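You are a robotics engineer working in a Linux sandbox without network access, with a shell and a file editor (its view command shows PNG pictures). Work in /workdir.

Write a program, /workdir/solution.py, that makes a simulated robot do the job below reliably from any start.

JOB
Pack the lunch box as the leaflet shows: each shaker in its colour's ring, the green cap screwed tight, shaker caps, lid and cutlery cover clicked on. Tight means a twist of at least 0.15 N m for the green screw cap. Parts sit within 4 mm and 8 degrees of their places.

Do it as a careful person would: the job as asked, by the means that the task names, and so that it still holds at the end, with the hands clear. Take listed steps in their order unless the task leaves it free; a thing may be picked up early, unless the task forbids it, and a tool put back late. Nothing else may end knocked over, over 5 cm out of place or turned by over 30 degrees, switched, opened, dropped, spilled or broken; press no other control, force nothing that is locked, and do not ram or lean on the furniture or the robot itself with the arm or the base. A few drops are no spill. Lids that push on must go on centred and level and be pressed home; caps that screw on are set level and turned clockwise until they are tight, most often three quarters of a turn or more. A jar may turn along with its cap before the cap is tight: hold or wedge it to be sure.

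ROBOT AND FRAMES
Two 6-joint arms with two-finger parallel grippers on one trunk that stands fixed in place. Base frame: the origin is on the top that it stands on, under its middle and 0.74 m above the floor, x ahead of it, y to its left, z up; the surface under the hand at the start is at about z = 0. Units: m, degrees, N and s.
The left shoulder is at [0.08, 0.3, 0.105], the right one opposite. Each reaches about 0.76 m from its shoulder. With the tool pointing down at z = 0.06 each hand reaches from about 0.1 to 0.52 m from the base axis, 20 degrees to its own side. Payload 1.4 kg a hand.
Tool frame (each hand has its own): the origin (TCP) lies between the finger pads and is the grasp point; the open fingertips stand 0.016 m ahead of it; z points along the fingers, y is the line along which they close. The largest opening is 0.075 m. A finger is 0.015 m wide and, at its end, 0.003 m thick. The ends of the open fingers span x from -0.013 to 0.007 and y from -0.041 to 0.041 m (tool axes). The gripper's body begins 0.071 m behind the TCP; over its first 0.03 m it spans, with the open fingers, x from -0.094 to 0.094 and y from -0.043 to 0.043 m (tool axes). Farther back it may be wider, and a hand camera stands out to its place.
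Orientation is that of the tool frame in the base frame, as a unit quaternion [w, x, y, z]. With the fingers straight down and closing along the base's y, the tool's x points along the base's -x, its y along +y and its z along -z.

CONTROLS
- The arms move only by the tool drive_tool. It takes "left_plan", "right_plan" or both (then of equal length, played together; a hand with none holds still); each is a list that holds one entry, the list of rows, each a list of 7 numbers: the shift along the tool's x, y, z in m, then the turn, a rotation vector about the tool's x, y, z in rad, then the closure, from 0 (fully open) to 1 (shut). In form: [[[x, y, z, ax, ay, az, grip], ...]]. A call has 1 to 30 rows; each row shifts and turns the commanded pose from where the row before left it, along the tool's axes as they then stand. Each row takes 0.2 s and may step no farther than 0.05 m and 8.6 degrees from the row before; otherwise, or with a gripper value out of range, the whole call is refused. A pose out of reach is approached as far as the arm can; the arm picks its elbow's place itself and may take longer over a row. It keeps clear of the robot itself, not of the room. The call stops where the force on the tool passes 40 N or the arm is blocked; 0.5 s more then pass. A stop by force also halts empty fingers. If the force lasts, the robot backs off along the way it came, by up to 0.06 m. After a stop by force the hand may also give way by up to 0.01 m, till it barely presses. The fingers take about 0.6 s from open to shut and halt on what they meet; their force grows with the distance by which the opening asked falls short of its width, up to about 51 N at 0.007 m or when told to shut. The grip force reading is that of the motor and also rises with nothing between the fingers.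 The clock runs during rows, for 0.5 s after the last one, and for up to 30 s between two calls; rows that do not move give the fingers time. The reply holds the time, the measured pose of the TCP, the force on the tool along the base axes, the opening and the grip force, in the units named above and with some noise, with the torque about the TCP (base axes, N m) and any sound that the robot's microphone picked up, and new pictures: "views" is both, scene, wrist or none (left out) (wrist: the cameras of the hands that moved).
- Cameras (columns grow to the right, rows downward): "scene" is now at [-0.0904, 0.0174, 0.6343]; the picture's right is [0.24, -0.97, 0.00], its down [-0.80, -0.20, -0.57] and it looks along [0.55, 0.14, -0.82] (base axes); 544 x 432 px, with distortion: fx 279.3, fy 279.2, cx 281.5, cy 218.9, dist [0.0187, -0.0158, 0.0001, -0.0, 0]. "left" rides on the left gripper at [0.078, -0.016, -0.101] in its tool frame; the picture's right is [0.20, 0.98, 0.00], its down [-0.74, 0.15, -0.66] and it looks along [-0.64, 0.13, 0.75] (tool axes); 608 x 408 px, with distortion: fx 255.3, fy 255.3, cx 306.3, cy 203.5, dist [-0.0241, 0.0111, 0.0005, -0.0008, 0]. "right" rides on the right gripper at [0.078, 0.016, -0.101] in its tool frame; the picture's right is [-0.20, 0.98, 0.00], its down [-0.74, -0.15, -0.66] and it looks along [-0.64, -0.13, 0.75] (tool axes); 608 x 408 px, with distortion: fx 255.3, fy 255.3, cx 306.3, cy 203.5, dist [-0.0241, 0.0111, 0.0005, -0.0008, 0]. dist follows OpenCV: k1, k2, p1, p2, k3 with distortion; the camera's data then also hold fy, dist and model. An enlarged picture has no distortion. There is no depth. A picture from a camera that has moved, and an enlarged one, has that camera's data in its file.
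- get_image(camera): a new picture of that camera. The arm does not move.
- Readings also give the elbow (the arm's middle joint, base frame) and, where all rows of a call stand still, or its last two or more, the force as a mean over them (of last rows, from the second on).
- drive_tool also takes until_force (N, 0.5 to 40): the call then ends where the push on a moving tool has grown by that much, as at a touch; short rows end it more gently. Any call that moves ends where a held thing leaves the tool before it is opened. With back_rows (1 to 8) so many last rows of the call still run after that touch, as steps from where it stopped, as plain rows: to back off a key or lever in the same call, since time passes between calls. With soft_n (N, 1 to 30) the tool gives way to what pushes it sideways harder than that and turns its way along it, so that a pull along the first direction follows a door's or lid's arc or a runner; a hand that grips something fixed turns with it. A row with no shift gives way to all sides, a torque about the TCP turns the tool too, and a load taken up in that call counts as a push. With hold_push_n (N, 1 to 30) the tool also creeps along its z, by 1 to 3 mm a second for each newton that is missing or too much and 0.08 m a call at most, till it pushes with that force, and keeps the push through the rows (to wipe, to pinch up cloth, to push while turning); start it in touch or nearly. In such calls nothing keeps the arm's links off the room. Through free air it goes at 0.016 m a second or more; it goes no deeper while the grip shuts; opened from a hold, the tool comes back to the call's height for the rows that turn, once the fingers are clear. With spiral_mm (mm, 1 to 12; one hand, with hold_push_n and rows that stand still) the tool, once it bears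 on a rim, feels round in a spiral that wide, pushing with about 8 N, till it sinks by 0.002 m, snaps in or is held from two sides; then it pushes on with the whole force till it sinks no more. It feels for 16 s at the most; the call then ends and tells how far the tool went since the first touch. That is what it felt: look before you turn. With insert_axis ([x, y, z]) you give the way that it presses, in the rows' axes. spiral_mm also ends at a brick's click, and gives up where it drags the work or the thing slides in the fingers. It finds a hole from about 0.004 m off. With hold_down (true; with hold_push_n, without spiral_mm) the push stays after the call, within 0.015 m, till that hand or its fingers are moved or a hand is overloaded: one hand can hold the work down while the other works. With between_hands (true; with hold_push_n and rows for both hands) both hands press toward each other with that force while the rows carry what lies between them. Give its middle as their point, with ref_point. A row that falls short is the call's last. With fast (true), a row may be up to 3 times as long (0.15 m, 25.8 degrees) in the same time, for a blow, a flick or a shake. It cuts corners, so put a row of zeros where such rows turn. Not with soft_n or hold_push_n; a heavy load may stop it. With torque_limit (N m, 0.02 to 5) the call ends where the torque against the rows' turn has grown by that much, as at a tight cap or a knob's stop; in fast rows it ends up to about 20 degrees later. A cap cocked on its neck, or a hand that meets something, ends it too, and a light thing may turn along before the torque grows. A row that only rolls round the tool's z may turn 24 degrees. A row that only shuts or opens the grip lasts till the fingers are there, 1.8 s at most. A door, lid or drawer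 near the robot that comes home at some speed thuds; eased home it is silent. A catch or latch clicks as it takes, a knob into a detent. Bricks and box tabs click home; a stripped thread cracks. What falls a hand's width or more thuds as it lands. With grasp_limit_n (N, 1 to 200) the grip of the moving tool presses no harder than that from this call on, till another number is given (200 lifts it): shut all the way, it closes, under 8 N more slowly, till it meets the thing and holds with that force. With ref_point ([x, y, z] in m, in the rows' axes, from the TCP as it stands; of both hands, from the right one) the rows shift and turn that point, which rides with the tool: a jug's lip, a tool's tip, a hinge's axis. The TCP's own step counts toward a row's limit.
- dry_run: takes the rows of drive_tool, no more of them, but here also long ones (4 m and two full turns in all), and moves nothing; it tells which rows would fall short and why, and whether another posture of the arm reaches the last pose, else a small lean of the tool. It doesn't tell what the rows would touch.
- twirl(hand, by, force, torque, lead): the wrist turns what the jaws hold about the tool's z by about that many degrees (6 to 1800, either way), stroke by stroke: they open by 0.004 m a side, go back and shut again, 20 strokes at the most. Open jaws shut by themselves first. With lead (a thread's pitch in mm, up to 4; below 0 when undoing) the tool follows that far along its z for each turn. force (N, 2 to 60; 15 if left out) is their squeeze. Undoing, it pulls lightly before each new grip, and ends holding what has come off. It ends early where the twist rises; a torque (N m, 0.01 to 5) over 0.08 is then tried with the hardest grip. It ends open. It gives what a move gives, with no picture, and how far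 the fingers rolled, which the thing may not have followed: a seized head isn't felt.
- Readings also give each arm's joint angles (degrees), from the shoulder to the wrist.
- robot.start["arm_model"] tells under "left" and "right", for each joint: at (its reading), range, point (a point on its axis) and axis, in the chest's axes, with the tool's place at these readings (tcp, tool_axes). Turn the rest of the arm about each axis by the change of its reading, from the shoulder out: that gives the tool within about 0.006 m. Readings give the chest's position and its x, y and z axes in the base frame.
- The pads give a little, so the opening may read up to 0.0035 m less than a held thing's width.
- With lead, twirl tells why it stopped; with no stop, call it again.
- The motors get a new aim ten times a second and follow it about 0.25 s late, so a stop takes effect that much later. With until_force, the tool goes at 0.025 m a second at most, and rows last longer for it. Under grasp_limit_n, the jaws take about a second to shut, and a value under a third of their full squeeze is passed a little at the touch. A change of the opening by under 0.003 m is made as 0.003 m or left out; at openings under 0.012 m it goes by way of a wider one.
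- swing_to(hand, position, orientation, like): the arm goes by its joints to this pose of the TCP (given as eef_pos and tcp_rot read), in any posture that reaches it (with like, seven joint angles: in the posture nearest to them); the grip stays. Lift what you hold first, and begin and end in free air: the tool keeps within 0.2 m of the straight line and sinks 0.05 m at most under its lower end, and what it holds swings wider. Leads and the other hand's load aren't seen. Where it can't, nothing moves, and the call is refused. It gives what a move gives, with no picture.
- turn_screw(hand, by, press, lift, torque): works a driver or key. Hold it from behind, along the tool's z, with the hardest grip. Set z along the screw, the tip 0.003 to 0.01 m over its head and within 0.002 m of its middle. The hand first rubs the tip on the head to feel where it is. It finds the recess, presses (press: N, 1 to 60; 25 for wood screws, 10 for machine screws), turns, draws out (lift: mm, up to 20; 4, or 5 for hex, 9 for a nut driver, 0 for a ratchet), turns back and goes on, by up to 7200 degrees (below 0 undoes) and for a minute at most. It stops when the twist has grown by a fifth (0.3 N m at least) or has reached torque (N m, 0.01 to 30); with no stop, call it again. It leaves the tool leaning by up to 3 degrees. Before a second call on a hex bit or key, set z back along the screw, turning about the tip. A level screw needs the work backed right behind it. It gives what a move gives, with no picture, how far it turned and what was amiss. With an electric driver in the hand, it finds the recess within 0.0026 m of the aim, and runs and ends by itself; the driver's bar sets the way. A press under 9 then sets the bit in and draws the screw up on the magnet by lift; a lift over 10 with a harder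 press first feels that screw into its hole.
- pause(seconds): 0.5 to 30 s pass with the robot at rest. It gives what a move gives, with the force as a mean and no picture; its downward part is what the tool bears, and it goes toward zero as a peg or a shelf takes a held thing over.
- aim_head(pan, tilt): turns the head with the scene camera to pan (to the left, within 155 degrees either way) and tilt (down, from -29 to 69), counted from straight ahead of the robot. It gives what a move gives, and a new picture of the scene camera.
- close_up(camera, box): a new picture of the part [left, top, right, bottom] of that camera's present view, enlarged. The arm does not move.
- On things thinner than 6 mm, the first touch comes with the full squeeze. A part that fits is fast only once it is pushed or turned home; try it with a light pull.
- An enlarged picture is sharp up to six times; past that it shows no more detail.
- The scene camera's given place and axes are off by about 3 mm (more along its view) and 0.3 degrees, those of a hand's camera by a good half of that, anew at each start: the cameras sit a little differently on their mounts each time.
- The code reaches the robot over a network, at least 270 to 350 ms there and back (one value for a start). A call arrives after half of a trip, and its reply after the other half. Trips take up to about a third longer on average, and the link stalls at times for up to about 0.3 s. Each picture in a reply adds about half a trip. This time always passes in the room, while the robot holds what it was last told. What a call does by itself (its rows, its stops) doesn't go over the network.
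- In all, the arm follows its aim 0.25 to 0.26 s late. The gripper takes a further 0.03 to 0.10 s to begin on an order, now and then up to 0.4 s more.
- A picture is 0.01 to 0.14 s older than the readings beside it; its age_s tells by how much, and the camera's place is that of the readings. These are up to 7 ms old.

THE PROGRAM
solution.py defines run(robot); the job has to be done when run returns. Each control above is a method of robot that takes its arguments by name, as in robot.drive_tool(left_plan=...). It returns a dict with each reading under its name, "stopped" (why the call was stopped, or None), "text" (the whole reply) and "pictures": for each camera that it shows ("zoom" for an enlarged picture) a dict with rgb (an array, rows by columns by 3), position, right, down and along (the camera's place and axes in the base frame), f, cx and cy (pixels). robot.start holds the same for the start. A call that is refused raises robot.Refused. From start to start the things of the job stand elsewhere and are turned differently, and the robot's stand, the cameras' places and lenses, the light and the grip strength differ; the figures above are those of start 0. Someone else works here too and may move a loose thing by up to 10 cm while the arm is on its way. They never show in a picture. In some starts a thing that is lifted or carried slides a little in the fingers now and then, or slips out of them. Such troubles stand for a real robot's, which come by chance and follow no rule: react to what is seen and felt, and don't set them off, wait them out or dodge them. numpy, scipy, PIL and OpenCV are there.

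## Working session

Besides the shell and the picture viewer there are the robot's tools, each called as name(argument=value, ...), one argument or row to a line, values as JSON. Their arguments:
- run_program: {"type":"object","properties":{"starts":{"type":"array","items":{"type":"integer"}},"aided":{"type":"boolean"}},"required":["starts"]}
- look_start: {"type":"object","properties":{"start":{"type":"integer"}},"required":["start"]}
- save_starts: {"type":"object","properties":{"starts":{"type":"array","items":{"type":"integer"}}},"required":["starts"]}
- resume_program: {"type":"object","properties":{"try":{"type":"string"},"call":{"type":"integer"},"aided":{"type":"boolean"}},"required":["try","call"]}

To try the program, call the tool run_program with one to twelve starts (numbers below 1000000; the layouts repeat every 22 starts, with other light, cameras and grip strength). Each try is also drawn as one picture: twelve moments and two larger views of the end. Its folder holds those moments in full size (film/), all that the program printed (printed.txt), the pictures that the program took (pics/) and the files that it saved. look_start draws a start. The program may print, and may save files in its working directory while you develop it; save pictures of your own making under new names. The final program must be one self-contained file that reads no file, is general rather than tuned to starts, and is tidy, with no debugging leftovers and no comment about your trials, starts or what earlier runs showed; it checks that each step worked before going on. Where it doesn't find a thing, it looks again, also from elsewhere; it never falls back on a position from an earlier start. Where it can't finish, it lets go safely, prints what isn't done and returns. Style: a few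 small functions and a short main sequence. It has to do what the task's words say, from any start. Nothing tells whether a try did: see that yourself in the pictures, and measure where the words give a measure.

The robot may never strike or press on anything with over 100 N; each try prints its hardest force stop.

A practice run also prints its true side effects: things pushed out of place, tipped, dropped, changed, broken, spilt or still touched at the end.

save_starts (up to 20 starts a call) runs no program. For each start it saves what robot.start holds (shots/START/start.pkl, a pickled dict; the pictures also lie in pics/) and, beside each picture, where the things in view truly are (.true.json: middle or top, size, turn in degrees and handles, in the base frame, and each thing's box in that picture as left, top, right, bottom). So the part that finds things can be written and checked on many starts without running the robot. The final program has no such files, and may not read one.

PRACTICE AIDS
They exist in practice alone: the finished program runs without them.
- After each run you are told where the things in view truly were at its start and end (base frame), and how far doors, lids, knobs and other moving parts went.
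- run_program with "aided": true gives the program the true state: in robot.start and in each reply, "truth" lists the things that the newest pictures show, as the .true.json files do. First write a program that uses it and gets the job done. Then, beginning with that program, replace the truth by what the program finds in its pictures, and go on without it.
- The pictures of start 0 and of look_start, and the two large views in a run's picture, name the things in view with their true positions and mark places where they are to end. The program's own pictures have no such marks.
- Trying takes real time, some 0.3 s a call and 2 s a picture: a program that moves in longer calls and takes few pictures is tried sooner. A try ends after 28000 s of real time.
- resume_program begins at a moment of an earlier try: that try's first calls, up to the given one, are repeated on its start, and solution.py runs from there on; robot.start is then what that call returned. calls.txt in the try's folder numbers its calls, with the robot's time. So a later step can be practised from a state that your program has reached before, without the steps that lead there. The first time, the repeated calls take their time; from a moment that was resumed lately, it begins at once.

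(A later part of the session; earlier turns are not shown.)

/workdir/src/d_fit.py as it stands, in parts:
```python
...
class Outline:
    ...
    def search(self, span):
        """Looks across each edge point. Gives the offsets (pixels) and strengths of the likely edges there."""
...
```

```bash
cd /workdir; cat > dev/brief.py <<'E'
"""brief.py RUN [pattern]: one compact line a step."""
import sys,re,glob
pat=sys.argv[2] if len(sys.argv)>2 else r'plan|TRUE|TROUBLE|search|^#|grasp|down|Error'
for d in sorted(glob.glob('/workdir/runs/%s*'%sys.argv[1])):
    print('=====',d.split('/')[-1]); out=''
    for l in open(d+'/log.txt'):
        l=re.sub(r'\s+',' ',l.strip()).replace('[ ','[').replace(' ]',']').replace('. ',' ').replace('.]',']').replace("'",'')
        if l.startswith('---'):
            if out: print(out)
            name=l[4:l.index('#')].strip(); out=l[4:]+':'
        elif out and re.search(pat,l): out+=' '+l.replace(' '+name,'')[:130]+';'
    print(out)
E
python3 dev/brief.py 018 'TRUE|TROUBLE|search|^#|grasp|down|Error' | cut -c1-420
```

```text
===== 018_start1
long divider # 79: grasp [1.8 -0.3 2.2 -0.3 0.1 -0.2] opening 2.6 3; down [-0.8 0.4 -0.2 -0 -0.4 0.2]; TRUE [-0.1 -1 4 180] tilt 0 top 40;
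short divider # 107: grasp [0 -0.5 1.8 -0 -0 0] opening 2.4 3; down [-1.2 -0.6 1.3 0.1 0.3 -0.2]; TRUE [0 0 4 -90] tilt 0 top 40;
frittata 1 # 135: grasp [4.6 -1.5 6.1 -0.4 0.2 0.1] opening 0.0 43; TROUBLE the fingers missed the; TRUE [400.7 118.2 0 -28] tilt 0 top 30;
frittata 2 # 145: grasp [0.8 -2 1.3 -0.1 0.1 0.2] opening 42.2 43; down [0.5 -0.3 -0.9 0.2 -0.3 0]; TRUE [-29.9 -35.5 4 -89] tilt 0 top 34;
ice pack # 165: grasp [0.6 -0.4 2.4 -0.1 -0.2 -0.1] opening 45.8 46; #175 STOP stopped in row 5 (left hand): the held thing left the tool; the commanded pose is now the measured one; #175 stopped in row 5 (left hand): the held thing left the tool; the commanded pose is now the measured one; TROUBLE the left arm was stopped: stopped in row 5 (left hand): the held thing left the tool; the commanded pose is now the meas
===== 018_start18
long divider # 80: grasp [-0.2 0.3 1.3 -0 -0.2 0.1] opening 2.7 3; down [0.1 0 -0.7 0.1 0.2 0.4]; TRUE [0 -0 4 180] tilt 0 top 40;
short divider # 113: grasp [1.2 1 0.8 0.1 0.1 -0.2] opening 2.2 3; down [-0.2 -0.1 0.9 0.2 -0 0]; TRUE [0 -1 4 -90] tilt 0 top 40;
frittata 1 # 143: grasp [-1 0.7 3.1 -0.3 -0.2 0.2] opening 42.4 43; grasp [0.1 -1.8 1.1 0.1 0.1 0.1] opening 40.7 43; down [-0.4 -0.9 0.4 -0 0.3 -0.2]; TRUE [-84.4 -37.5 4 -179] tilt 0 top 34;
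frittata 2 # 187: grasp [-0.5 -1.9 1.5 0.7 0.4 0.1] opening 40.5 43; down [-0.8 1.8 -0.3 0.2 -0.4 0.3]; TRUE [-28.3 -38.5 4 -178] tilt 0 top 34;
ice pack # 211: grasp [0.8 -0.4 1.1 -0.5 0.6 0] opening 46.1 46; down [1.7 -0.3 0.1 0.1 0.1 -0]; TRUE [-54.6 34.1 4 180] tilt 0 top 40;
tomato 1 # 235: grasp [0.4 0 1.7 -0 -0.2 -0] opening 22.5 24; TROUBLE there is no clear way for the left arm;
===== 018_start7
long divider # 77: grasp [1.9 0.2 6.9 0.7 0.7 -0.1] opening 2.4 3; down [-0.5 1 -0.3 0.1 0.2 0.2]; TRUE [1 0 4 0] tilt 0 top 40;
short divider # 107: grasp [-1.4 0.2 0.7 -0.3 0.1 0] opening 2.4 3; down [-0.1 1 0.1 0.2 0.3 -0]; TRUE [0 -0 4 90] tilt 0 top 40;
frittata 1 # 134: grasp [-0.1 0.9 0.2 -0 -0 0.3] opening 41.6 43; down [-0.7 0.2 0.5 -0 0.2 0.1]; TRUE [-83.4 -37.5 4 -89] tilt 0 top 34;
frittata 2 # 155: search 0.62 125 [4.3 -1.2 -1.8 -0 -0 4.2]; grasp [2.3 0.1 4.2 -0.2 0.6 -0.1] opening 47.9 43; TROUBLE the fingers missed the; TRUE [142.7 133.5 0 131] tilt 13 top 39;
ice pack # 165: grasp [1.3 -0.9 1.1 -0.1 0.3 -0.1] opening 45.8 46; down [0.2 0.6 0.4 -0.1 0.2 -0.2]; TRUE [-56.6 36 4 -1] tilt 0 top 40;
tomato 1 # 188: grasp [4.6 0.7 2.6 0.1 0.5 0.1] opening 22.4 24; down [1.1 1.3 -0.7 0 -0.1 -0.2]; TRUE [32.7 -39.4 7 97] tilt 1 top 32;
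tomato 2 # 208: grasp [3 0.7 2.8 0.1 0 0] opening 21.3 24; down [1.2 1.1 0.5 -0.2 -0 0.1]; TRUE [56.6 -36 0 138] tilt 18 top 32;
tomato 3 # 232: grasp [-0.2 -1.9 -0.6 0.4 0.3 0] opening 22.0 24; down [1.3 1.7 0.6 -0.2 -0.2 0.1]; TRUE [89.7 -37.4 0 -30] tilt 13 top 32;
pepper shaker # 258: grasp [9.4 1.9 12.6 0.1 2.6 0.2] opening 18.5 20; down [0.4 2.3 26.3 -1.3 -1.3 -0.1]; down [0.7 2 25.5 -1.6 -1.5 0.1]; down [0.7 1.4 25.6 -1.2 -1.1 -0]; down [-0.3 1.1 25.7 -1.5 -1.1 -0.1]; down [0.3 1.2 25.6 -1.7 -1.4 -0]; down [-0.1 1.9 25.4 -1.1 -1.1 -0.1]; TROUBLE the does not go into its place;
===== 018_start9
long divider # 77: grasp [-0.2 -0.5 1.8 -0.1 0.1 0] opening 2.6 3; down [0.5 0.5 -1.4 -0.1 -0 0.3]; TRUE [1 -1 4 0] tilt 0 top 40;
short divider # 109: grasp [-0.1 -1.4 3 0.4 0.1 -0.1] opening 2.2 3; down [0.4 1.1 0.1 0.4 -0.2 -0.1]; TRUE [0 0 4 90] tilt 0 top 40;
frittata 1 # 138: grasp [3.7 -0.1 7.6 -0.4 1.1 -0] opening 42.4 43; down [-0 0.1 1.9 0.1 -0.2 -0.1]; TRUE [-80 -36 4 90] tilt 0 top 34;
frittata 2 # 163: grasp [0.2 -1.5 3.3 -0.1 0.2 0.1] opening 42.7 43; down [-0.2 1.5 -0.7 0.2 0 -0.1]; TRUE [-29 -38 4 0] tilt 0 top 34;
ice pack # 190: grasp [-0.6 0.4 1.1 0.2 -0 0] opening 45.900000000000006 46; grasp [1.8 -1.8 1.6 -0 0.2 0] opening 45.900000000000006 46; down [-0.9 0.2 -0.5 -0 -0 -0.2]; TRUE [-54 34 4 0] tilt 0 top 40;
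tomato 1 # 236: grasp [1.6 -0.2 1 -0.3 0.4 -0] opening 23.400000000000002 24; down [-1.2 -0 1.6 0.1 0.8 -0.1]; TRUE [23 -38 3 -173] tilt 5 top 29;
tomato 2 # 264: grasp [2.8 -0.9 2.5 -0.2 0.2 0] opening 22.4 24; down [-0.2 -2.9 -0.6 -0.6 0.1 0]; TRUE [41 -52 -2 -62] tilt 34 top 34;
tomato 3 # 294: grasp [-0.3 1.1 2.5 -0.2 -0.3 -0.2] opening 21.8 24; down [-0.6 0.7 2.3 -0.2 0.1 -0.1]; TRUE [89 -38 -1 114] tilt 93 top 32;
pepper shaker # 324: search 0.54 149 None; TROUBLE the is not where it was; TRUE None;
salt shaker # 329: grasp [1.7 -0.7 1.1 -0.1 0.1 -0.1] opening 18.9 20; down [0.1 0.2 0.3 0.1 -0.5 -0.1]; TRUE [67 36 4 78] tilt 0 top 47;
pot # 361: grasp [3.1 0.2 1.4 -0.6 0.6 0] opening 39.4 40; #375 STOP stopped in row 5 (left hand): the held thing left the tool; the commanded pose is now the measured one; #375 stopped in row 5 (left hand): the held thing left the tool; the commanded pose is now the measured one; TROUBLE the left arm was stopped: stopped in row 5 (left hand): the held thing left the tool; the commanded pose is now the measur;
```

```bash
cd /workdir; ls; wc -l src/* dev/*; cat solution.py
```

```text
dev
pics
runs
shots
solution.py
src
start0
tmp
     64 src/a_geometry.py
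    117 src/b_solids.py
    107 src/c_parts.py
    192 src/d_fit.py
     93 src/e_kin.py
     68 src/f_search.py
    178 src/g_arm.py
     86 src/h_scene.py
     93 src/i_route.py
     92 src/j_calibrate.py
     85 src/k_plan.py
    242 src/l_moves.py
     22 src/m_job.py
      0 dev/__pycache__
     12 dev/brief.py
      7 dev/calls.py
     81 dev/harness.py
     49 dev/kin.py
     27 dev/lib.py
     30 dev/mont.py
     13 dev/rect.py
     41 dev/util.py
     32 dev/x.py
   1731 total
import sys; sys.path.insert(0,'/workdir/dev')
from harness import *
@main
def run(R):
    scene=R.scene=Scene(R)
    for arm in scene.arms: stow(scene,arm,PARKED)
    survey(scene,scene.parts.values())
    for arm in scene.arms: calibrate(scene,arm)
    save(scene,'calibrated')
    for step in STEPS:
        log('---',step.part,'#',R.n)
        if not scene[step.part].known or not scene[step.base].known or (step.base!='box' and scene[step.base].carrier is None): continue
        try: pack(scene,step)
        except Trouble as e:
            log('TROUBLE',e)
            if any(held_by(scene,a) for a in scene.arms): break
        log('  TRUE',inbox(R,scene[step.part])); save(scene,step.part)wc: dev/__pycache__: Is a directory
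```

```bash
cd /workdir; cat src/a_geometry.py src/b_solids.py src/c_parts.py
```

```text
"""Packs the lunch box as its leaflet shows. Lengths are in mm, angles in degrees; a pose is a 4 x 4 matrix."""
from collections import namedtuple
from copy import copy
from functools import cached_property, lru_cache
from itertools import product

import cv2
import numpy as np
from numpy.linalg import inv, norm
from scipy.optimize import least_squares
from scipy.spatial import ConvexHull
from scipy.spatial.transform import Rotation

cv2.setNumThreads(1)


# ---------------------------------------------------------------- poses

def pose(shift=(0, 0, 0), turn=(0, 0, 0)):
    """The pose with this shift and this rotation vector."""
    result = np.eye(4)
    result[:3, :3] = cv2.Rodrigues(np.radians(np.asarray(turn, float)))[0]
    result[:3, 3] = shift
    return result


def shift(x=0.0, y=0.0, z=0.0):
    return pose((x, y, z))


def turn(x=0.0, y=0.0, z=0.0):
    return pose(turn=(x, y, z))


def twist(of):
    """The shift and the rotation vector of a pose, as six numbers."""
    return np.r_[of[:3, 3], Rotation.from_matrix(of[:3, :3]).as_rotvec(degrees=True)]


def carried(by, points):
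    return np.asarray(points, float) @ by[:3, :3].T + by[:3, 3]


def apart(first, second):
    """How far two poses lie from each other, seen from above."""
    return norm(first[:2, 3] - second[:2, 3])


def heading(vector):
    return np.degrees(np.arctan2(vector[1], vector[0]))


def wrapped(angle, period=360.0):
    return (angle + period / 2) % period - period / 2


def lean(of):
    """The angle between a pose's z axis and the upright."""
    return np.degrees(np.arccos(np.clip(of[2, 2], -1, 1)))


def level(of, z=None):
    """The upright pose at the same place and with the same heading."""
    return pose((of[0, 3], of[1, 3], of[2, 3] if z is None else z), (0, 0, heading(of[:, 0])))
# ---------------------------------------------------------------- solids

def block(length, width, low, high, x=0.0, y=0.0):
    return np.array([(x + i * length / 2, y + j * width / 2, z) for i in (-1, 1) for j in (-1, 1) for z in (low, high)])


def lathe(profile, x=0.0, y=0.0, sides=24):
    """The points of a round body, from pairs of radius and height."""
    angle = np.arange(sides) * 2 * np.pi / sides
    return np.vstack([np.c_[x + r * np.cos(angle), y + r * np.sin(angle), np.full(sides, z)] for r, z in profile])


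def drum(radius, low, high, x=0.0, y=0.0):
    return lathe([(radius, low), (radius, high)], x, y)


def globe(radius):
    return lathe([(radius * np.cos(a), radius * np.sin(a)) for a in np.radians(np.arange(-81, 82, 18))], sides=20)


def rounded(length, width, low, high, radius, x=0.0, y=0.0):
    """A block with all edges rounded."""
    corners = block(length - 2 * radius, width - 2 * radius, low + radius, high - radius, x, y)
    bulge = lathe([(radius * np.cos(a), radius * np.sin(a)) for a in np.radians([-90, -60, -30, 0, 30, 60, 90])], sides=12)
    return (corners[:, None] + bulge).reshape(-1, 3)


class Solid:
    """A convex body of one colour, less a convex hollow that opens where it meets the body's faces."""

    def __init__(self, colour, points, hollow=None):
        self.colour = colour
        self.points = np.asarray(points, float)
        self.middle = (self.points.min(0) + self.points.max(0)) / 2
        self.radius = norm(self.points - self.middle, axis=1).max()
        hulls = [ConvexHull(p) for p in (points, hollow) if p is not None]
        self.planes = [np.unique(hull.equations.round(5), axis=0) for hull in hulls]
        self.edges = np.concatenate([self._edges(hull) for hull in hulls])
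        if hollow is not None:
            outer, inner = self.planes
            self.planes[1] = inner[norm(inner[:, None] - outer, axis=2).min(1) > 1e-3]

    @staticmethod
    def _edges(hull):
        """For each edge: its two ends and the normals of its two faces."""
        face, corner = np.nonzero(hull.neighbors > np.arange(len(hull.neighbors))[:, None])
        ends = [hull.points[hull.simplices[face, (corner + k) % 3]] for k in (1, 2)]
        normals = [hull.equations[face, :3], hull.equations[hull.neighbors[face, corner], :3]]
        return np.stack(ends + normals, 1)[(normals[0] * normals[1]).sum(1) < 0.9999]

    @staticmethod
    def _span(planes, eye, rays):
        """Where rays enter and leave a convex hull, and the faces there."""
        slope = rays @ planes[:, :3].T
        reach = -(planes[:, :3] @ eye + planes[:, 3]) / np.where(slope == 0, 1e-12, slope)
        enter, leave = np.where(slope < 0, reach, -np.inf), np.where(slope >= 0, reach, np.inf)
        return enter.max(1), leave.min(1), planes[enter.argmax(1), :3], -planes[leave.argmin(1), :3]

    def hit(self, eye, rays):
        """How far unit rays go to this solid (infinite where they miss it), and its normal there."""
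        depth, normal = np.full(len(rays), np.inf), np.zeros((len(rays), 3))
        way = self.middle - eye
        near = way @ way - (rays @ way) ** 2 < self.radius ** 2
        if near.any():
            enter, leave, facing, _ = self._span(self.planes[0], eye, rays[near])
            if len(self.planes) > 1:
                first, last, _, inner = self._span(self.planes[1], eye, rays[near])
                through = (first <= enter + 0.01) & (last > enter)
                enter, facing = np.where(through, last, enter), np.where(through[:, None], inner, facing)
            depth[near], normal[near] = np.where((enter < leave - 0.01) & (enter > 0), enter, np.inf), facing
        return depth, normal

    def distance(self, points):
        """How far points lie outside this solid, at the least."""
        outside = [(points @ planes[:, :3].T + planes[:, 3]).max(-1) for planes in self.planes]
        return outside[0] if len(outside) == 1 else np.maximum(outside[0], -outside[1])

    def rim(self, count):
        """Points round the footprint: their places, their outward normals, and the solid's bottom and top there."""
        corners = self.points[ConvexHull(self.points[:, :2]).vertices, :2]
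        sides = np.roll(corners, -1, 0) - corners
        lengths = norm(sides, axis=1)
        ends = np.sqrt(lengths).cumsum()
        mark = (np.arange(count) + 0.5) * ends[-1] / count
        side = np.searchsorted(ends, mark)
        places = corners[side] + sides[side] * (1 - (ends[side] - mark) / np.sqrt(lengths[side]))[:, None]
        normals = sides[side, ::-1] * (1, -1) / lengths[side, None]
        spans = [self._span(self.planes[0], np.r_[point, 0], np.array([[0, 0, 1.0]]))[:2] for point in places - 1.2 * normals]
        return places, normals, np.array(spans)[..., 0]


def cast(bodies, eye, rays):
    """Traces unit rays to bodies (pairs of solids and pose). Gives depth, colour name and normal for each ray."""
    depth, colour, normal = np.full(len(rays), np.inf), np.full(len(rays), 'wood', 'U8'), np.zeros((len(rays), 3))
    for solids, at in bodies:
        own_eye, own_rays = carried(inv(at), eye), rays @ at[:3, :3]
        for solid in solids:
            reach, facing = solid.hit(own_eye, own_rays)
            nearer = reach < depth
            depth[nearer], colour[nearer], normal[nearer] = reach[nearer], solid.colour, facing[nearer] @ at[:3, :3].T
    return depth, colour, normal


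def clearance(points, margins, bodies):
    """For each set of points: how far all of them keep from the table and from the bodies, beyond their margins."""
    gaps = points[..., 2] - margins + 8
    low, high = (points - margins[:, None]).min((0, 1)) - 20, (points + margins[:, None]).max((0, 1)) + 20
    for solids, at in bodies:
        for solid in solids:
            corners = carried(at, solid.points)
            if (corners.min(0) > high).any() or (corners.max(0) < low).any():
                continue
            near = ((points - carried(at, solid.middle)) ** 2).sum(-1) < (solid.radius + margins + 20) ** 2
            if near.any():
                apart = solid.distance(carried(inv(at), points[near])) - np.broadcast_to(margins, near.shape)[near]
                gaps[near] = np.minimum(gaps[near], apart)
    return np.minimum(gaps.min(-1), 20)
# ---------------------------------------------------------------- parts

# For each colour: its tint less that of the table's wood, and how much that varies.
COLOURS = {
    'wood': ((0, 0, 0), (0.45, 0.04, 0.06)),
    'teal': ((-0.5, -0.85, 0.27), (0.6, 0.22, 0.08)),
    'white': ((0.25, -0.12, 0.21), (0.3, 0.04, 0.05)),
    'black': ((-1.3, -0.08, 0.17), (0.3, 0.1, 0.1)),
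    'steel': ((-0.27, -0.11, 0.18), (0.2, 0.04, 0.05)),
    'green': ((-0.33, -0.55, -0.65), (0.4, 0.12, 0.2)),
    'orange': ((-0.29, 0.43, -0.58), (0.4, 0.08, 0.2)),
    'tomato': ((-0.33, 0.18, -1.2), (0.4, 0.06, 0.3)),
    'blue': ((-0.15, -0.62, 0.65), (0.4, 0.14, 0.12)),
    'yellow': ((-0.1, 0.02, -0.39), (0.3, 0.1, 0.11)),
    'amber': ((-0.69, 0.1, -0.6), (0.3, 0.05, 0.18)),
    'slate': ((-0.23, -0.21, 0.47), (0.35, 0.06, 0.06)),
    'walnut': ((-1.0, 0.18, -0.15), (0.3, 0.06, 0.08)),
    'oak': ((-0.4, 0.06, -0.12), (0.3, 0.05, 0.08)),
    'robot': ((-1.2, -0.1, 0.2), (0.4, 0.1, 0.1)),
}


class Kind:
    """A kind of thing, with its origin under its middle and x along its length.

    It looks the same after a turn by `period` (0: round). The first `telling` solids are those to search for, in
    steps of `step`, at the height `foot`; a find needs that `merit`. Each of the `holds` is a heading, a place along
    and across it, and the width there; the fingers reach down to the height `tips` and close with `force`."""

    def __init__(self, solids, period, step, telling=1, merit=0.45, foot=0, holds=(), tips=0, force=25):
        self.solids, self.period, self.step, self.merit, self.foot = solids, period, step, merit, foot
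        self.holds, self.tips, self.force, self.soft = holds, tips, force, force < 5
        self.rims = [(solid.colour, *solid.rim(32 // telling)) for solid in solids[:telling]]
        self.hem = np.concatenate([np.c_[places, spans[:, k]] for _, places, _, spans in self.rims for k in (0, 1)])
        self.points = np.concatenate([solid.points for solid in solids])
        self.radius, self.height = norm(self.points[:, :2], axis=1).max(), self.points[:, 2].max()
        self.thin = np.ptp(self.points[:, 1]) < 5


def ring(colour, bore, x):
    """A ring on the box's floor, with its lead-in."""
    return [Solid(colour, drum(bore + 3, FLOOR, 11.1, x, ROW), drum(bore, FLOOR, 11.1, x, ROW)),
            Solid(colour, drum(bore + 3, 11.1, 13.3, x, ROW), lathe([(bore, 11.1), (bore + 2.8, 13.3)], x, ROW))]


def slot(angle, wall):
    """The two ribs on a wall of the box that take a divider."""
    profile = ((2, FLOOR), (5, FLOOR), (2, 35.5), (5, 39.5), (4.2, 39.5))
    return [Solid('teal', carried(turn(z=angle), [(x, side * y, z) for x in (wall - 5, wall) for y, z in profile])) for side in (-1, 1)]


def shaker(colour):
    solids = [Solid(colour, drum(10, 0, 35.5)), Solid('steel', lathe([(8.1, 35.5), (8.1, 40.5), (7, 42.7)]))]
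    return Kind(solids, 0, 2.5, 2, holds=[(0, 0, 0, 20)], tips=19)


def shaker_cap(colour):
    return Kind([Solid(colour, lathe([(11.8, 0), (11.8, 11), (7, 11.8)]))], 0, 2.5, holds=[(0, 0, 0, 23.6)], tips=2.5)


def cutlery(colour, head):
    solids = [Solid(colour, rounded(93, 9, 0, 8, 2.2, -21)), Solid(colour, head)]
    return Kind(solids, 360, 3, 2, foot=12, holds=[(0, -5, 0, 9), (180, 5, 0, 9)], tips=1, force=20)


def divider(length, notch, places):
    solids = [Solid('white', block(length, 3, 0, 36), block(4, 3, notch, notch + 18))]
    return Kind(solids, 180, 5, foot=6, holds=[(0, x, 0, 3) for x in places], tips=20)


FLOOR, ROW = 3.6, 35.75
POT_X, SALT_X, PEPPER_X, SEATS_X = 28.6, 66.6, 95.3, (22.9, 55.8, 88.7)
BOX = Kind([Solid('teal', block(226, 146, 0, 42), block(220, 140, FLOOR, 42)),
            *ring('white', 10.75, SALT_X), *ring('black', 10.75, PEPPER_X), *ring('teal', 20.75, POT_X),
            *slot(0, 110), *slot(90, 70), *slot(180, 110), *slot(270, 70),
            *(Solid('teal', drum(11, FLOOR, 5.5, x, -ROW), drum(8, FLOOR, 5.5, x, -ROW)) for x in SEATS_X)], 360, 9,
           holds=[(angle, 25, across, 3) for angle, across in ((0, 71.5), (0, -71.5), (180, 71.5), (180, -71.5))], tips=24, force=50)
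LID = Kind([Solid('teal', block(233.5, 153.5, 0, 25)),
            Solid('teal', np.r_[block(149.5, 55.5, 25, 35.8), block(145.3, 51.3, 38, 38)], block(144.5, 50.5, 25, 38)),
            Solid('teal', block(144.5, 2.6, 25, 34.3))], 180, 9, holds=[(0, 0, 0, 55.5)], tips=27, force=50)
COVER = Kind([Solid('white', block(157, 62.6, 0, 9)), Solid('white', block(48.5, 11.4, 9, 20))], 180, 5,
             holds=[(0, 0, 0, 12), (90, 0, 0, 50)], tips=11)
LONG_DIVIDER, SHORT_DIVIDER = divider(219, 18, [0]), divider(139, 0, [-18, 28])
ICE_PACK = Kind([Solid('blue', rounded(92, 46, 0, 36, 4))], 180, 5, holds=[(0, 0, 0, 46)], tips=21, force=20)
FRITTATA = Kind([Solid('yellow', rounded(43, 43, 0, 30, 2.5))], 90, 4, holds=[(0, 0, 0, 43)], tips=15, force=3)
TOMATO = Kind([Solid('tomato', globe(12) + (0, 0, 12))], 0, 2.5, holds=[(0, -3, 0, 24)], tips=7.5, force=3)
POT = Kind([Solid('amber', drum(20, 0, 34)), Solid('white', lathe([(17.2, 34), (17.2, 42.7), (16, 44)]), drum(14, 34, 44))],
           0, 2.5, 2, holds=[(0, 0, 0, 40)], tips=19, force=15)
SALT, PEPPER, WHITE_CAP, BLACK_CAP = shaker('white'), shaker('black'), shaker_cap('white'), shaker_cap('black')
GREEN_CAP = Kind([Solid('green', lathe([(21.2, 0), (21.2, 11.7), (18.3, 15.3)]))], 0, 3, holds=[(0, 0, 0, 43)], tips=2.5)
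SPOON = cutlery('green', lathe([(6, 0.2), (10, 6)]) * (2.17, 1, 1) + (46, 0, 0))
FORK = cutlery('orange', np.r_[block(31.5, 20, 1, 3.5, 51.75), block(1, 9, 1, 3.5, 25.5)])

LEAFLET = Kind([Solid('teal', carried(turn(y=30), block(0.6, 94.5, 13, 75, -0.3, -150))),
                Solid('white', [(x, y, z) for x, z in ((0, 0), (151, 262), (186, 0)) for y in (-213, 213)])], 360, 8)
BOARD = Kind([Solid('walnut', block(240, 226, 0, 10)), Solid('yellow', block(214, 200, 10, 40))], 180, 9, merit=0.2)
TRAY = Kind([Solid('slate', block(146, 62, 0, 6))], 180, 6)
DISH = Kind([Solid('white', block(163, 46, 0, 6))], 180, 5)
RACK = Kind([Solid('oak', block(100, 15, 0, 19, 0, y)) for y in (-31, -13, 13, 31)], 180, 5)
REST = Kind([Solid('oak', block(10, 86, 0, 12, x)) for x in (-42, 42)], 180, 5)
RACKED = Kind([Solid('white', block(219, 3, 6, 42, 0, 22)), Solid('white', block(139, 3, 6, 42, 0, -22)), *RACK.solids], 360, 5, 2)

THINGS = {'leaflet': LEAFLET, 'box': BOX, 'lid': LID, 'cover': COVER, 'rack': RACK, 'long divider': LONG_DIVIDER,
          'short divider': SHORT_DIVIDER, 'board': BOARD, 'tray': TRAY, 'dish': DISH, 'ice pack': ICE_PACK,
          'frittata 1': FRITTATA, 'frittata 2': FRITTATA, 'tomato 1': TOMATO, 'tomato 2': TOMATO, 'tomato 3': TOMATO,
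          'pot': POT, 'salt shaker': SALT, 'pepper shaker': PEPPER, 'green cap': GREEN_CAP, 'white cap': WHITE_CAP,
          'black cap': BLACK_CAP, 'spoon': SPOON, 'fork': FORK, 'rest': REST}
```

```bash
cd /workdir; cat src/d_fit.py src/e_kin.py
```

```text
# ---------------------------------------------------------------- pictures and outline fitting

TINT_AXES = np.float32([[1 / 3, 1 / 3, 1 / 3], [1, -1, 0], [0, -1, 1]])


def tints(rgb):
    """Log brightness, log red over green and log blue over green: light and exposure only add to these."""
    return np.log(np.float32(rgb) + 6) @ TINT_AXES.T


class View:
    """A picture without distortion, with its camera's pose and what of the robot may hide things in it."""

    def __init__(self, picture):
        self.focal = np.array([picture['f'], picture.get('fy', picture['f'])])
        self.centre = np.array([picture['cx'], picture['cy']])
        self.lens = np.array([[self.focal[0], 0, self.centre[0]], [0, self.focal[1], self.centre[1]], [0, 0, 1]])
        self.rgb = picture['rgb']
        if picture.get('dist') is not None:
            self.rgb = cv2.undistort(self.rgb, self.lens, np.array(picture['dist'], float))
        self.size = np.array(self.rgb.shape[1::-1])
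        self.smooth = cv2.GaussianBlur(np.float32(self.rgb), (0, 0), 0.7)
        axes = Rotation.from_matrix(np.c_[picture['right'], picture['down'], picture['along']])
        self.pose = pose(1000 * np.array(picture['position']), axes.as_rotvec(degrees=True))
        self.screens, self._likeness = [], {}

    @cached_property
    def tint(self):
        """The picture's tints less that of the table, which is the commonest one near that of pale wood."""
        whole = tints(self.smooth)
        ground = self.at_height(np.mgrid[:self.size[1]:6, :self.size[0]:6].transpose(1, 2, 0)[..., ::-1], 0)
        near = norm(ground - (250, 150, 0), axis=2) < 800
        tint = whole[::6, ::6][near | (near.mean() < 0.1)]
        wood = np.array([np.median(tint[:, 0]) + 0.3, 0.17, -0.31])
        for within in (0.13, 0.09, 0.06):
            near = tint[(norm(tint[:, 1:] - wood[1:], axis=1) < within) & (tint[:, 0] > wood[0] - 1)]
            if len(near) > 60:
                wood = np.median(near, 0)
        return whole - np.float32(wood)

    def likeness(self, colour):
        """A picture of how well each pixel matches a colour, from 0 to 100."""
        if colour not in self._likeness:
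            tint, spread = np.float32(COLOURS[colour])
            off = cv2.transform(np.square((self.tint - tint) / spread), np.ones((1, 3)))
            self._likeness[colour] = np.int16(100 / (1 + (off / 6) ** 3))
        return self._likeness[colour]

    def shows(self, colour, points):
        """How well the picture matches a colour at rows of points, from 0 to 1; -1 outside the picture."""
        local = cv2.transform(np.float32(points), self.lens @ inv(self.pose)[:3])
        depth = np.maximum(local[..., 2], 1e-3)
        found = cv2.remap(self.likeness(colour), local[..., 0] / depth, local[..., 1] / depth, cv2.INTER_NEAREST, borderValue=-100)
        return found / np.float32(100)

    @property
    def eye(self):
        return self.pose[:3, 3]

    def pixels(self, points):
        local = carried(inv(self.pose), points)
        return local[..., :2] / np.maximum(local[..., 2:], 1e-3) * self.focal + self.centre

    def rays(self, pixels):
        flat = (np.asarray(pixels, float) - self.centre) / self.focal
        rays = np.concatenate([flat, np.ones_like(flat[..., :1])], -1) @ self.pose[:3, :3].T
        return rays / norm(rays, axis=-1, keepdims=True)

    def at_height(self, pixels, z):
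        rays = self.rays(pixels)
        return self.eye + rays * (z - self.eye[2]) / np.minimum(rays[..., 2:], -1e-3)

    def inside(self, pixels, margin=4):
        return ((pixels > margin) & (pixels < self.size - 1 - margin)).all(-1)

    def sample(self, pixels):
        pixels = np.float32(pixels)
        return cv2.remap(self.smooth, pixels[..., 0], pixels[..., 1], cv2.INTER_LINEAR, borderMode=cv2.BORDER_REPLICATE)


class Outline:
    """The points on a body's edges that a view should show, and the change of colour expected across each."""

    def __init__(self, view, solids, at, others=(), most=500):
        self.view = view
        points, along = self._edge_points(solids, at, most)
        pixels = view.pixels(carried(at, points))
        across = (view.pixels(carried(at, points + 0.1 * along)) - pixels)[:, ::-1] * (1, -1)
        across /= norm(across, axis=1, keepdims=True) + 1e-9
        depth = norm(carried(at, points) - view.eye, axis=1)
        gap = np.maximum(1.5, 0.4 * view.focal[0] / depth)[:, None]
        rays = view.rays(np.r_[pixels - gap * across, pixels, pixels + gap * across])
        traced = cast([(solids, at), *others, *view.screens], view.eye, rays)
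        reach, colour, normal = (np.array(np.split(part, 3)) for part in traced)
        reach = np.minimum(reach, 1e4)
        seam = (colour[0] == colour[2]) & ((normal[0] * normal[2]).sum(1) > 0.95) & (abs(reach[0] - reach[2]) < 4)
        keep = (reach[1] > depth - 1.5) & ~seam & (colour != 'robot').all(0)
        self.points, self.across, self.origin = points[keep], across[keep], pixels[keep]
        self.change = np.array([np.subtract(COLOURS[b][0], COLOURS[a][0]) for a, b in colour[::2, keep].T]).reshape(-1, 3)
        self.change[:, 0] = np.sign(self.change[:, 0]) * np.maximum(abs(self.change[:, 0]) - 0.7, 0) / 2
        self.coloured = norm(self.change, axis=1) > 0.1

    def _edge_points(self, solids, at, most):
        view, eye = self.view, carried(inv(at), self.view.eye)
        start, end, first, second = np.concatenate([solid.edges for solid in solids]).transpose(1, 0, 2)
        horizon = ((start - eye) * first).sum(1) * ((start - eye) * second).sum(1) < 0
        keep = horizon | ((first * second).sum(1) < 0.8)
        start, way = start[keep], (end - start)[keep]
        length = np.r_[0, norm(way, axis=1).cumsum()]
        mark = np.linspace(0, length[-1], 8 * most + 2)[1:-1]
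        edge = np.searchsorted(length, mark) - 1
        along = way[edge] / norm(way[edge], axis=1, keepdims=True)
        points = start[edge] + along * (mark - length[edge])[:, None]
        shown = np.flatnonzero(view.inside(view.pixels(carried(at, points))))
        apart = 2.5 * norm(eye) / view.focal[0] / (mark[1] - mark[0])
        shown = shown[::int(max(len(shown) / most, apart, 0.5) + 0.5)]
        return points[shown], along[shown]

    def search(self, span):
        """Looks across each edge point. Gives the offsets (pixels) and strengths of the likely edges there."""
        pitch = max(1.0, span / 16)
        steps = np.arange(-np.ceil(span / pitch) - 4, np.ceil(span / pitch) + 5) * pitch
        line = self.origin[:, None] + steps[:, None] * self.across[:, None]
        side = self.across[:, None, ::-1] * (1.2, -1.2)
        colours = (self.view.sample(line) + self.view.sample(line + side) + self.view.sample(line - side)) / 3
        profile = tints(colours)
        slope, contrast = (norm(values[:, 4:-2] - values[:, 2:-4], axis=2) for values in (colours, profile))
        before, peak, after = slope[:, :-2], slope[:, 1:-1], slope[:, 2:]
        offset = steps[4:-4] + pitch * np.clip((after - before) / (2 * (2 * peak - before - after) + 1e-6), -0.5, 0.5)
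        strength = ((peak >= before) & (peak > after)) * (1 - 1 / (1 + (contrast[:, 1:-1] / 0.07) ** 2))
        step = (profile[:, 6:-2] + profile[:, 7:-1] - profile[:, 2:-6] - profile[:, 1:-7]) / 2
        match = np.einsum('psc,pc->ps', step, self.change) / ((self.change ** 2).sum(1, keepdims=True) + 1e-6)
        return offset, strength * np.where(self.coloured[:, None], np.clip(2.5 * match - 0.2, 0.03, 1), 0.5)

    def misses(self, at):
        """How far each point lies across its edge from where the search began, and how that goes with the pose."""
        tried = [at] + [at @ pose(d[:3], d[3:]) for d in 0.01 * np.eye(6)]
        across = ((self.view.pixels([carried(t, self.points) for t in tried]) - self.origin) * self.across).sum(2)
        return across[0], (across[1:] - across[0]).T / 0.01


class Fit:
    """Fits a body's pose to its edges in some views.

    `loose` says how far the body may have shifted and turned from the guess, about the pose `pivot` if one is
    given, and `span` how far to look for edges. `score` is the share of colour edges that the pictures bear out,
    `doubt` what is left uncertain."""

    def __init__(self, views, solids, guess, loose, span, others=(), pivot=None, most=500):
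        self.guess, self.pose = guess, guess
        self.score, self.count, self.doubt = 0.0, 0, np.maximum(loose, 1e-3)
        lever = np.eye(4) if pivot is None else inv(pivot) @ guess
        seen = np.array([twist(lever @ pose(d[:3], d[3:]) @ inv(lever)) for d in 0.01 * np.eye(6)]) / 0.01 / self.doubt
        self.prior = seen @ seen.T
        for wide in (span, span / 2.5, span / 8):
            self.outlines = [Outline(view, solids, self.pose, others, most) for view in views]
            self.outlines = [outline for outline in self.outlines if len(outline.points) > 5]
            if not self.outlines:
                return
            scales = [self._scale(outline) for outline in self.outlines]
            found = [outline.search(max(wide * s, 4)) for outline, s in zip(self.outlines, scales)]
            for window in wide * np.array([0.6, 0.4, 0.28, 0.2]):
                self._step(found, [max(window * s, 0.9) for s in scales], wide == span)
        self._rate(found, scales)

    def _scale(self, outline):
        """Pixels to the millimetre."""
        return outline.view.focal[0] / np.median(norm(carried(self.pose, outline.points) - outline.view.eye, axis=1))

    def _step(self, found, windows, coarse):
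        weight = self.prior
        pull = -weight @ twist(inv(self.guess) @ self.pose)
        for outline, (offset, strength), window in zip(self.outlines, found, windows):
            now, slope = outline.misses(self.pose)
            miss = offset - now[:, None]
            belief = strength * np.exp(-0.5 * (miss / window) ** 2)
            belief *= np.where(outline.coloured, 1, 0.3 if coarse else 1)[:, None] / (belief.sum(1, keepdims=True) + 0.15)
            trust = 0.25 / min(window, 2.5) ** 2
            weight = weight + trust * slope.T @ (slope * belief.sum(1, keepdims=True))
            pull = pull + trust * slope.T @ (belief * miss).sum(1)
        step = np.linalg.solve(weight, pull)
        self.pose, self.doubt = self.pose @ pose(step[:3], step[3:]), np.sqrt(np.diag(inv(weight)))

    def _rate(self, found, scales):
        borne, coloured = [], []
        for outline, (offset, strength), scale in zip(self.outlines, found, scales):
            close = abs(offset - outline.misses(self.pose)[0][:, None]) < max(1.3, 0.7 * scale)
            borne.append(np.minimum((strength * close).max(1) / 0.4, 1))
            coloured.append(outline.coloured)
        borne, coloured = np.concatenate(borne), np.concatenate(coloured)
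        self.count = len(borne)
        self.score = np.average(borne, weights=np.where(coloured, 1, 0.15))
# ---------------------------------------------------------------- kinematics

SIDE = {'left': 1, 'right': -1}
LOWEST = np.array([-148, -88, 2, -88, 2, -118])
HIGHEST = np.array([173, 118, 175, 88, 178, 118])
DOWN = turn(y=180)
UPPER_ARM, FOREARM, WRIST_DROP, TOOL = 264.0, (245.0, 60.0), 74.0, (44.0, 0.0, 166.3)


def foot(hand):
    """Where an arm's first axis stands, at the height of the shoulder."""
    return np.array([60.0, 300.0 * SIDE[hand], 105.0])


def links(hand, joints):
    """The poses of shoulder, elbow, wrist, hand and tool."""
    side = SIDE[hand]
    shoulder = pose(foot(hand), (0, 0, -side * joints[0])) @ pose((20, 0, 0), (0, joints[1], 0))
    elbow = shoulder @ pose((0, 0, UPPER_ARM), (0, joints[2] - 90, 0))
    wrist = elbow @ pose((FOREARM[0], 0, FOREARM[1]), (0, joints[3] - 90, 0))
    palm = wrist @ pose((0, 0, -WRIST_DROP), (side * (joints[4] - 90), 0, 0)) @ turn(z=side * joints[5]) @ DOWN
    return shoulder, elbow, wrist, palm, palm @ pose(TOOL)


def tool_at(hand, joints):
    return links(hand, joints)[-1]


def joints_for(hand, tool):
    """The joint angles for a tool pose; beyond the arm's length the elbow comes out below its range."""
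    side = SIDE[hand]
    palm = carried(tool, np.negative(TOOL)) - foot(hand)
    yaw = heading(palm)
    axes = turn(z=-yaw) @ tool @ DOWN
    pitch, sway, roll = heading(axes[2::-2, 2]), -np.degrees(np.arcsin(axes[1, 2])), heading(axes[1, 1::-1])
    out = norm(palm[:2]) - 20 + WRIST_DROP * np.sin(np.radians(pitch))
    up = palm[2] + WRIST_DROP * np.cos(np.radians(pitch))
    upper, fore, span = UPPER_ARM, norm(FOREARM), np.hypot(out, up)
    shoulder = np.degrees(np.arctan2(out, up) - np.arccos(np.clip((upper ** 2 + span ** 2 - fore ** 2) / (2 * upper * span), -1, 1)))
    elbow = np.degrees(np.arccos(np.clip((span ** 2 - upper ** 2 - fore ** 2) / (2 * upper * fore), -1, 1))) + heading(FOREARM)
    if span >= upper + fore:
        elbow = upper + fore - span
    return np.array([-side * yaw, shoulder, elbow, pitch + 180 - shoulder - elbow, 90 + side * sway, side * roll])


def burden(joints):
    """The torque of the arm's own weight at each joint, in N m."""
    upper, fore, pitch = np.radians(np.cumsum(joints[1:4]) - (0, 90, 180))
    wrist = -1.6 * np.sin(pitch)
    elbow = wrist + 4.9 * np.cos(fore) + 1.45 * np.sin(fore)
    return np.array([0, elbow + 8.1 * np.sin(upper), elbow, wrist, 0.63 * np.cos(np.radians(joints[4])) * np.cos(pitch), 0])


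def crowding(hand, tool):
    """How much room a hand has before the robot's own guard keeps it from its stand or from the other arm."""
    side = SIDE[hand]
    body, camera = carried(tool, [(-28, 0, -56), (94, -20 * side, -95)]) * (1, side, 1)
    zones = ((body, (60, 300, 0), (60, 300, 101), 144), (body, (60, 232, 0), (60, 368, 44), 122),
             (camera, (60, 300, 0), (60, 300, 101), 88), (body, (60, -300, 0), (60, -300, 400), 225),
             (body, (-60, 0, 0), (-10, 0, 480), 115), (camera, (-60, 0, 0), (-10, 0, 480), 80))
    points, low, high, radius = (np.array(column) for column in zip(*zones))
    return (norm(points - np.clip(points, low, high), axis=1) - radius).min()


def finger(side):
    """A finger's cross-sections from tip to root, its inner face at y = 0."""
    return [block(7 - back, thick, z, z, (7 + back) / 2, side * thick / 2)[::2]
            for z, back, thick in ((16, -5, 2.5), (-16, -37, 7.5), (-54, -75, 24), (-72, -96, 24))]


FINGERS = {side: [Solid('robot', np.vstack(finger(side)[:2])), Solid('robot', np.vstack(finger(side)[1:]))] for side in (-1, 1)}
PALM = [Solid('robot', block(106, 92, -95, -70, -43)), Solid('robot', drum(30, -200, -95, -44))]
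LIMBS = [[Solid('robot', block(80, 80, -40, 304))], [Solid('robot', block(325, 76, -38, 98, 122))],
         [Solid('robot', block(130, 80, -105, 35, 30))]]
STAND = [*(Solid('robot', points) for y in (-300, 300) for points in (drum(42, 0, 140, 60, y), block(72, 202, 0, 6, 60, y))),
         Solid('robot', drum(55, 0, 20)), Solid('robot', np.r_[drum(28, 0, 1), drum(28, 480, 481, -125)])]


def hand_bodies(tool, opening):
    return [(PALM, tool)] + [(FINGERS[side], tool @ shift(y=side * opening / 2)) for side in (-1, 1)]


def hand_points(hand, opening):
    """Points all over a hand, and how far to keep things from each."""
    points = []
    for z in (16, 11, 5, -1, -8, -16, -28, -40, -54):
        back, thick = z - 21, np.interp(z, (-54, -16, 16), (24, 7.5, 2.5))
        for x in np.linspace(7, back, 2 + int((7 - back) / (6.5 if z > -20 else 14))):
            points += [(x, side * (opening / 2 + thick), z, max(-z / 12, 0)) for side in (-1, 1)]
    points += [(x, y * max(40, opening / 2 + 20), -72, 12) for x in (-90, -44, 3) for y in (-1, 0, 1)]
    points = np.array([*points, (89, -16 * SIDE[hand], -116, 26), (40, -8 * SIDE[hand], -122, 14), (-44, 0, -130, 38),
                       (-44, 0, -185, 45), (-44, 0, -240, 50)])
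    return points[:, :3], points[:, 3]
```

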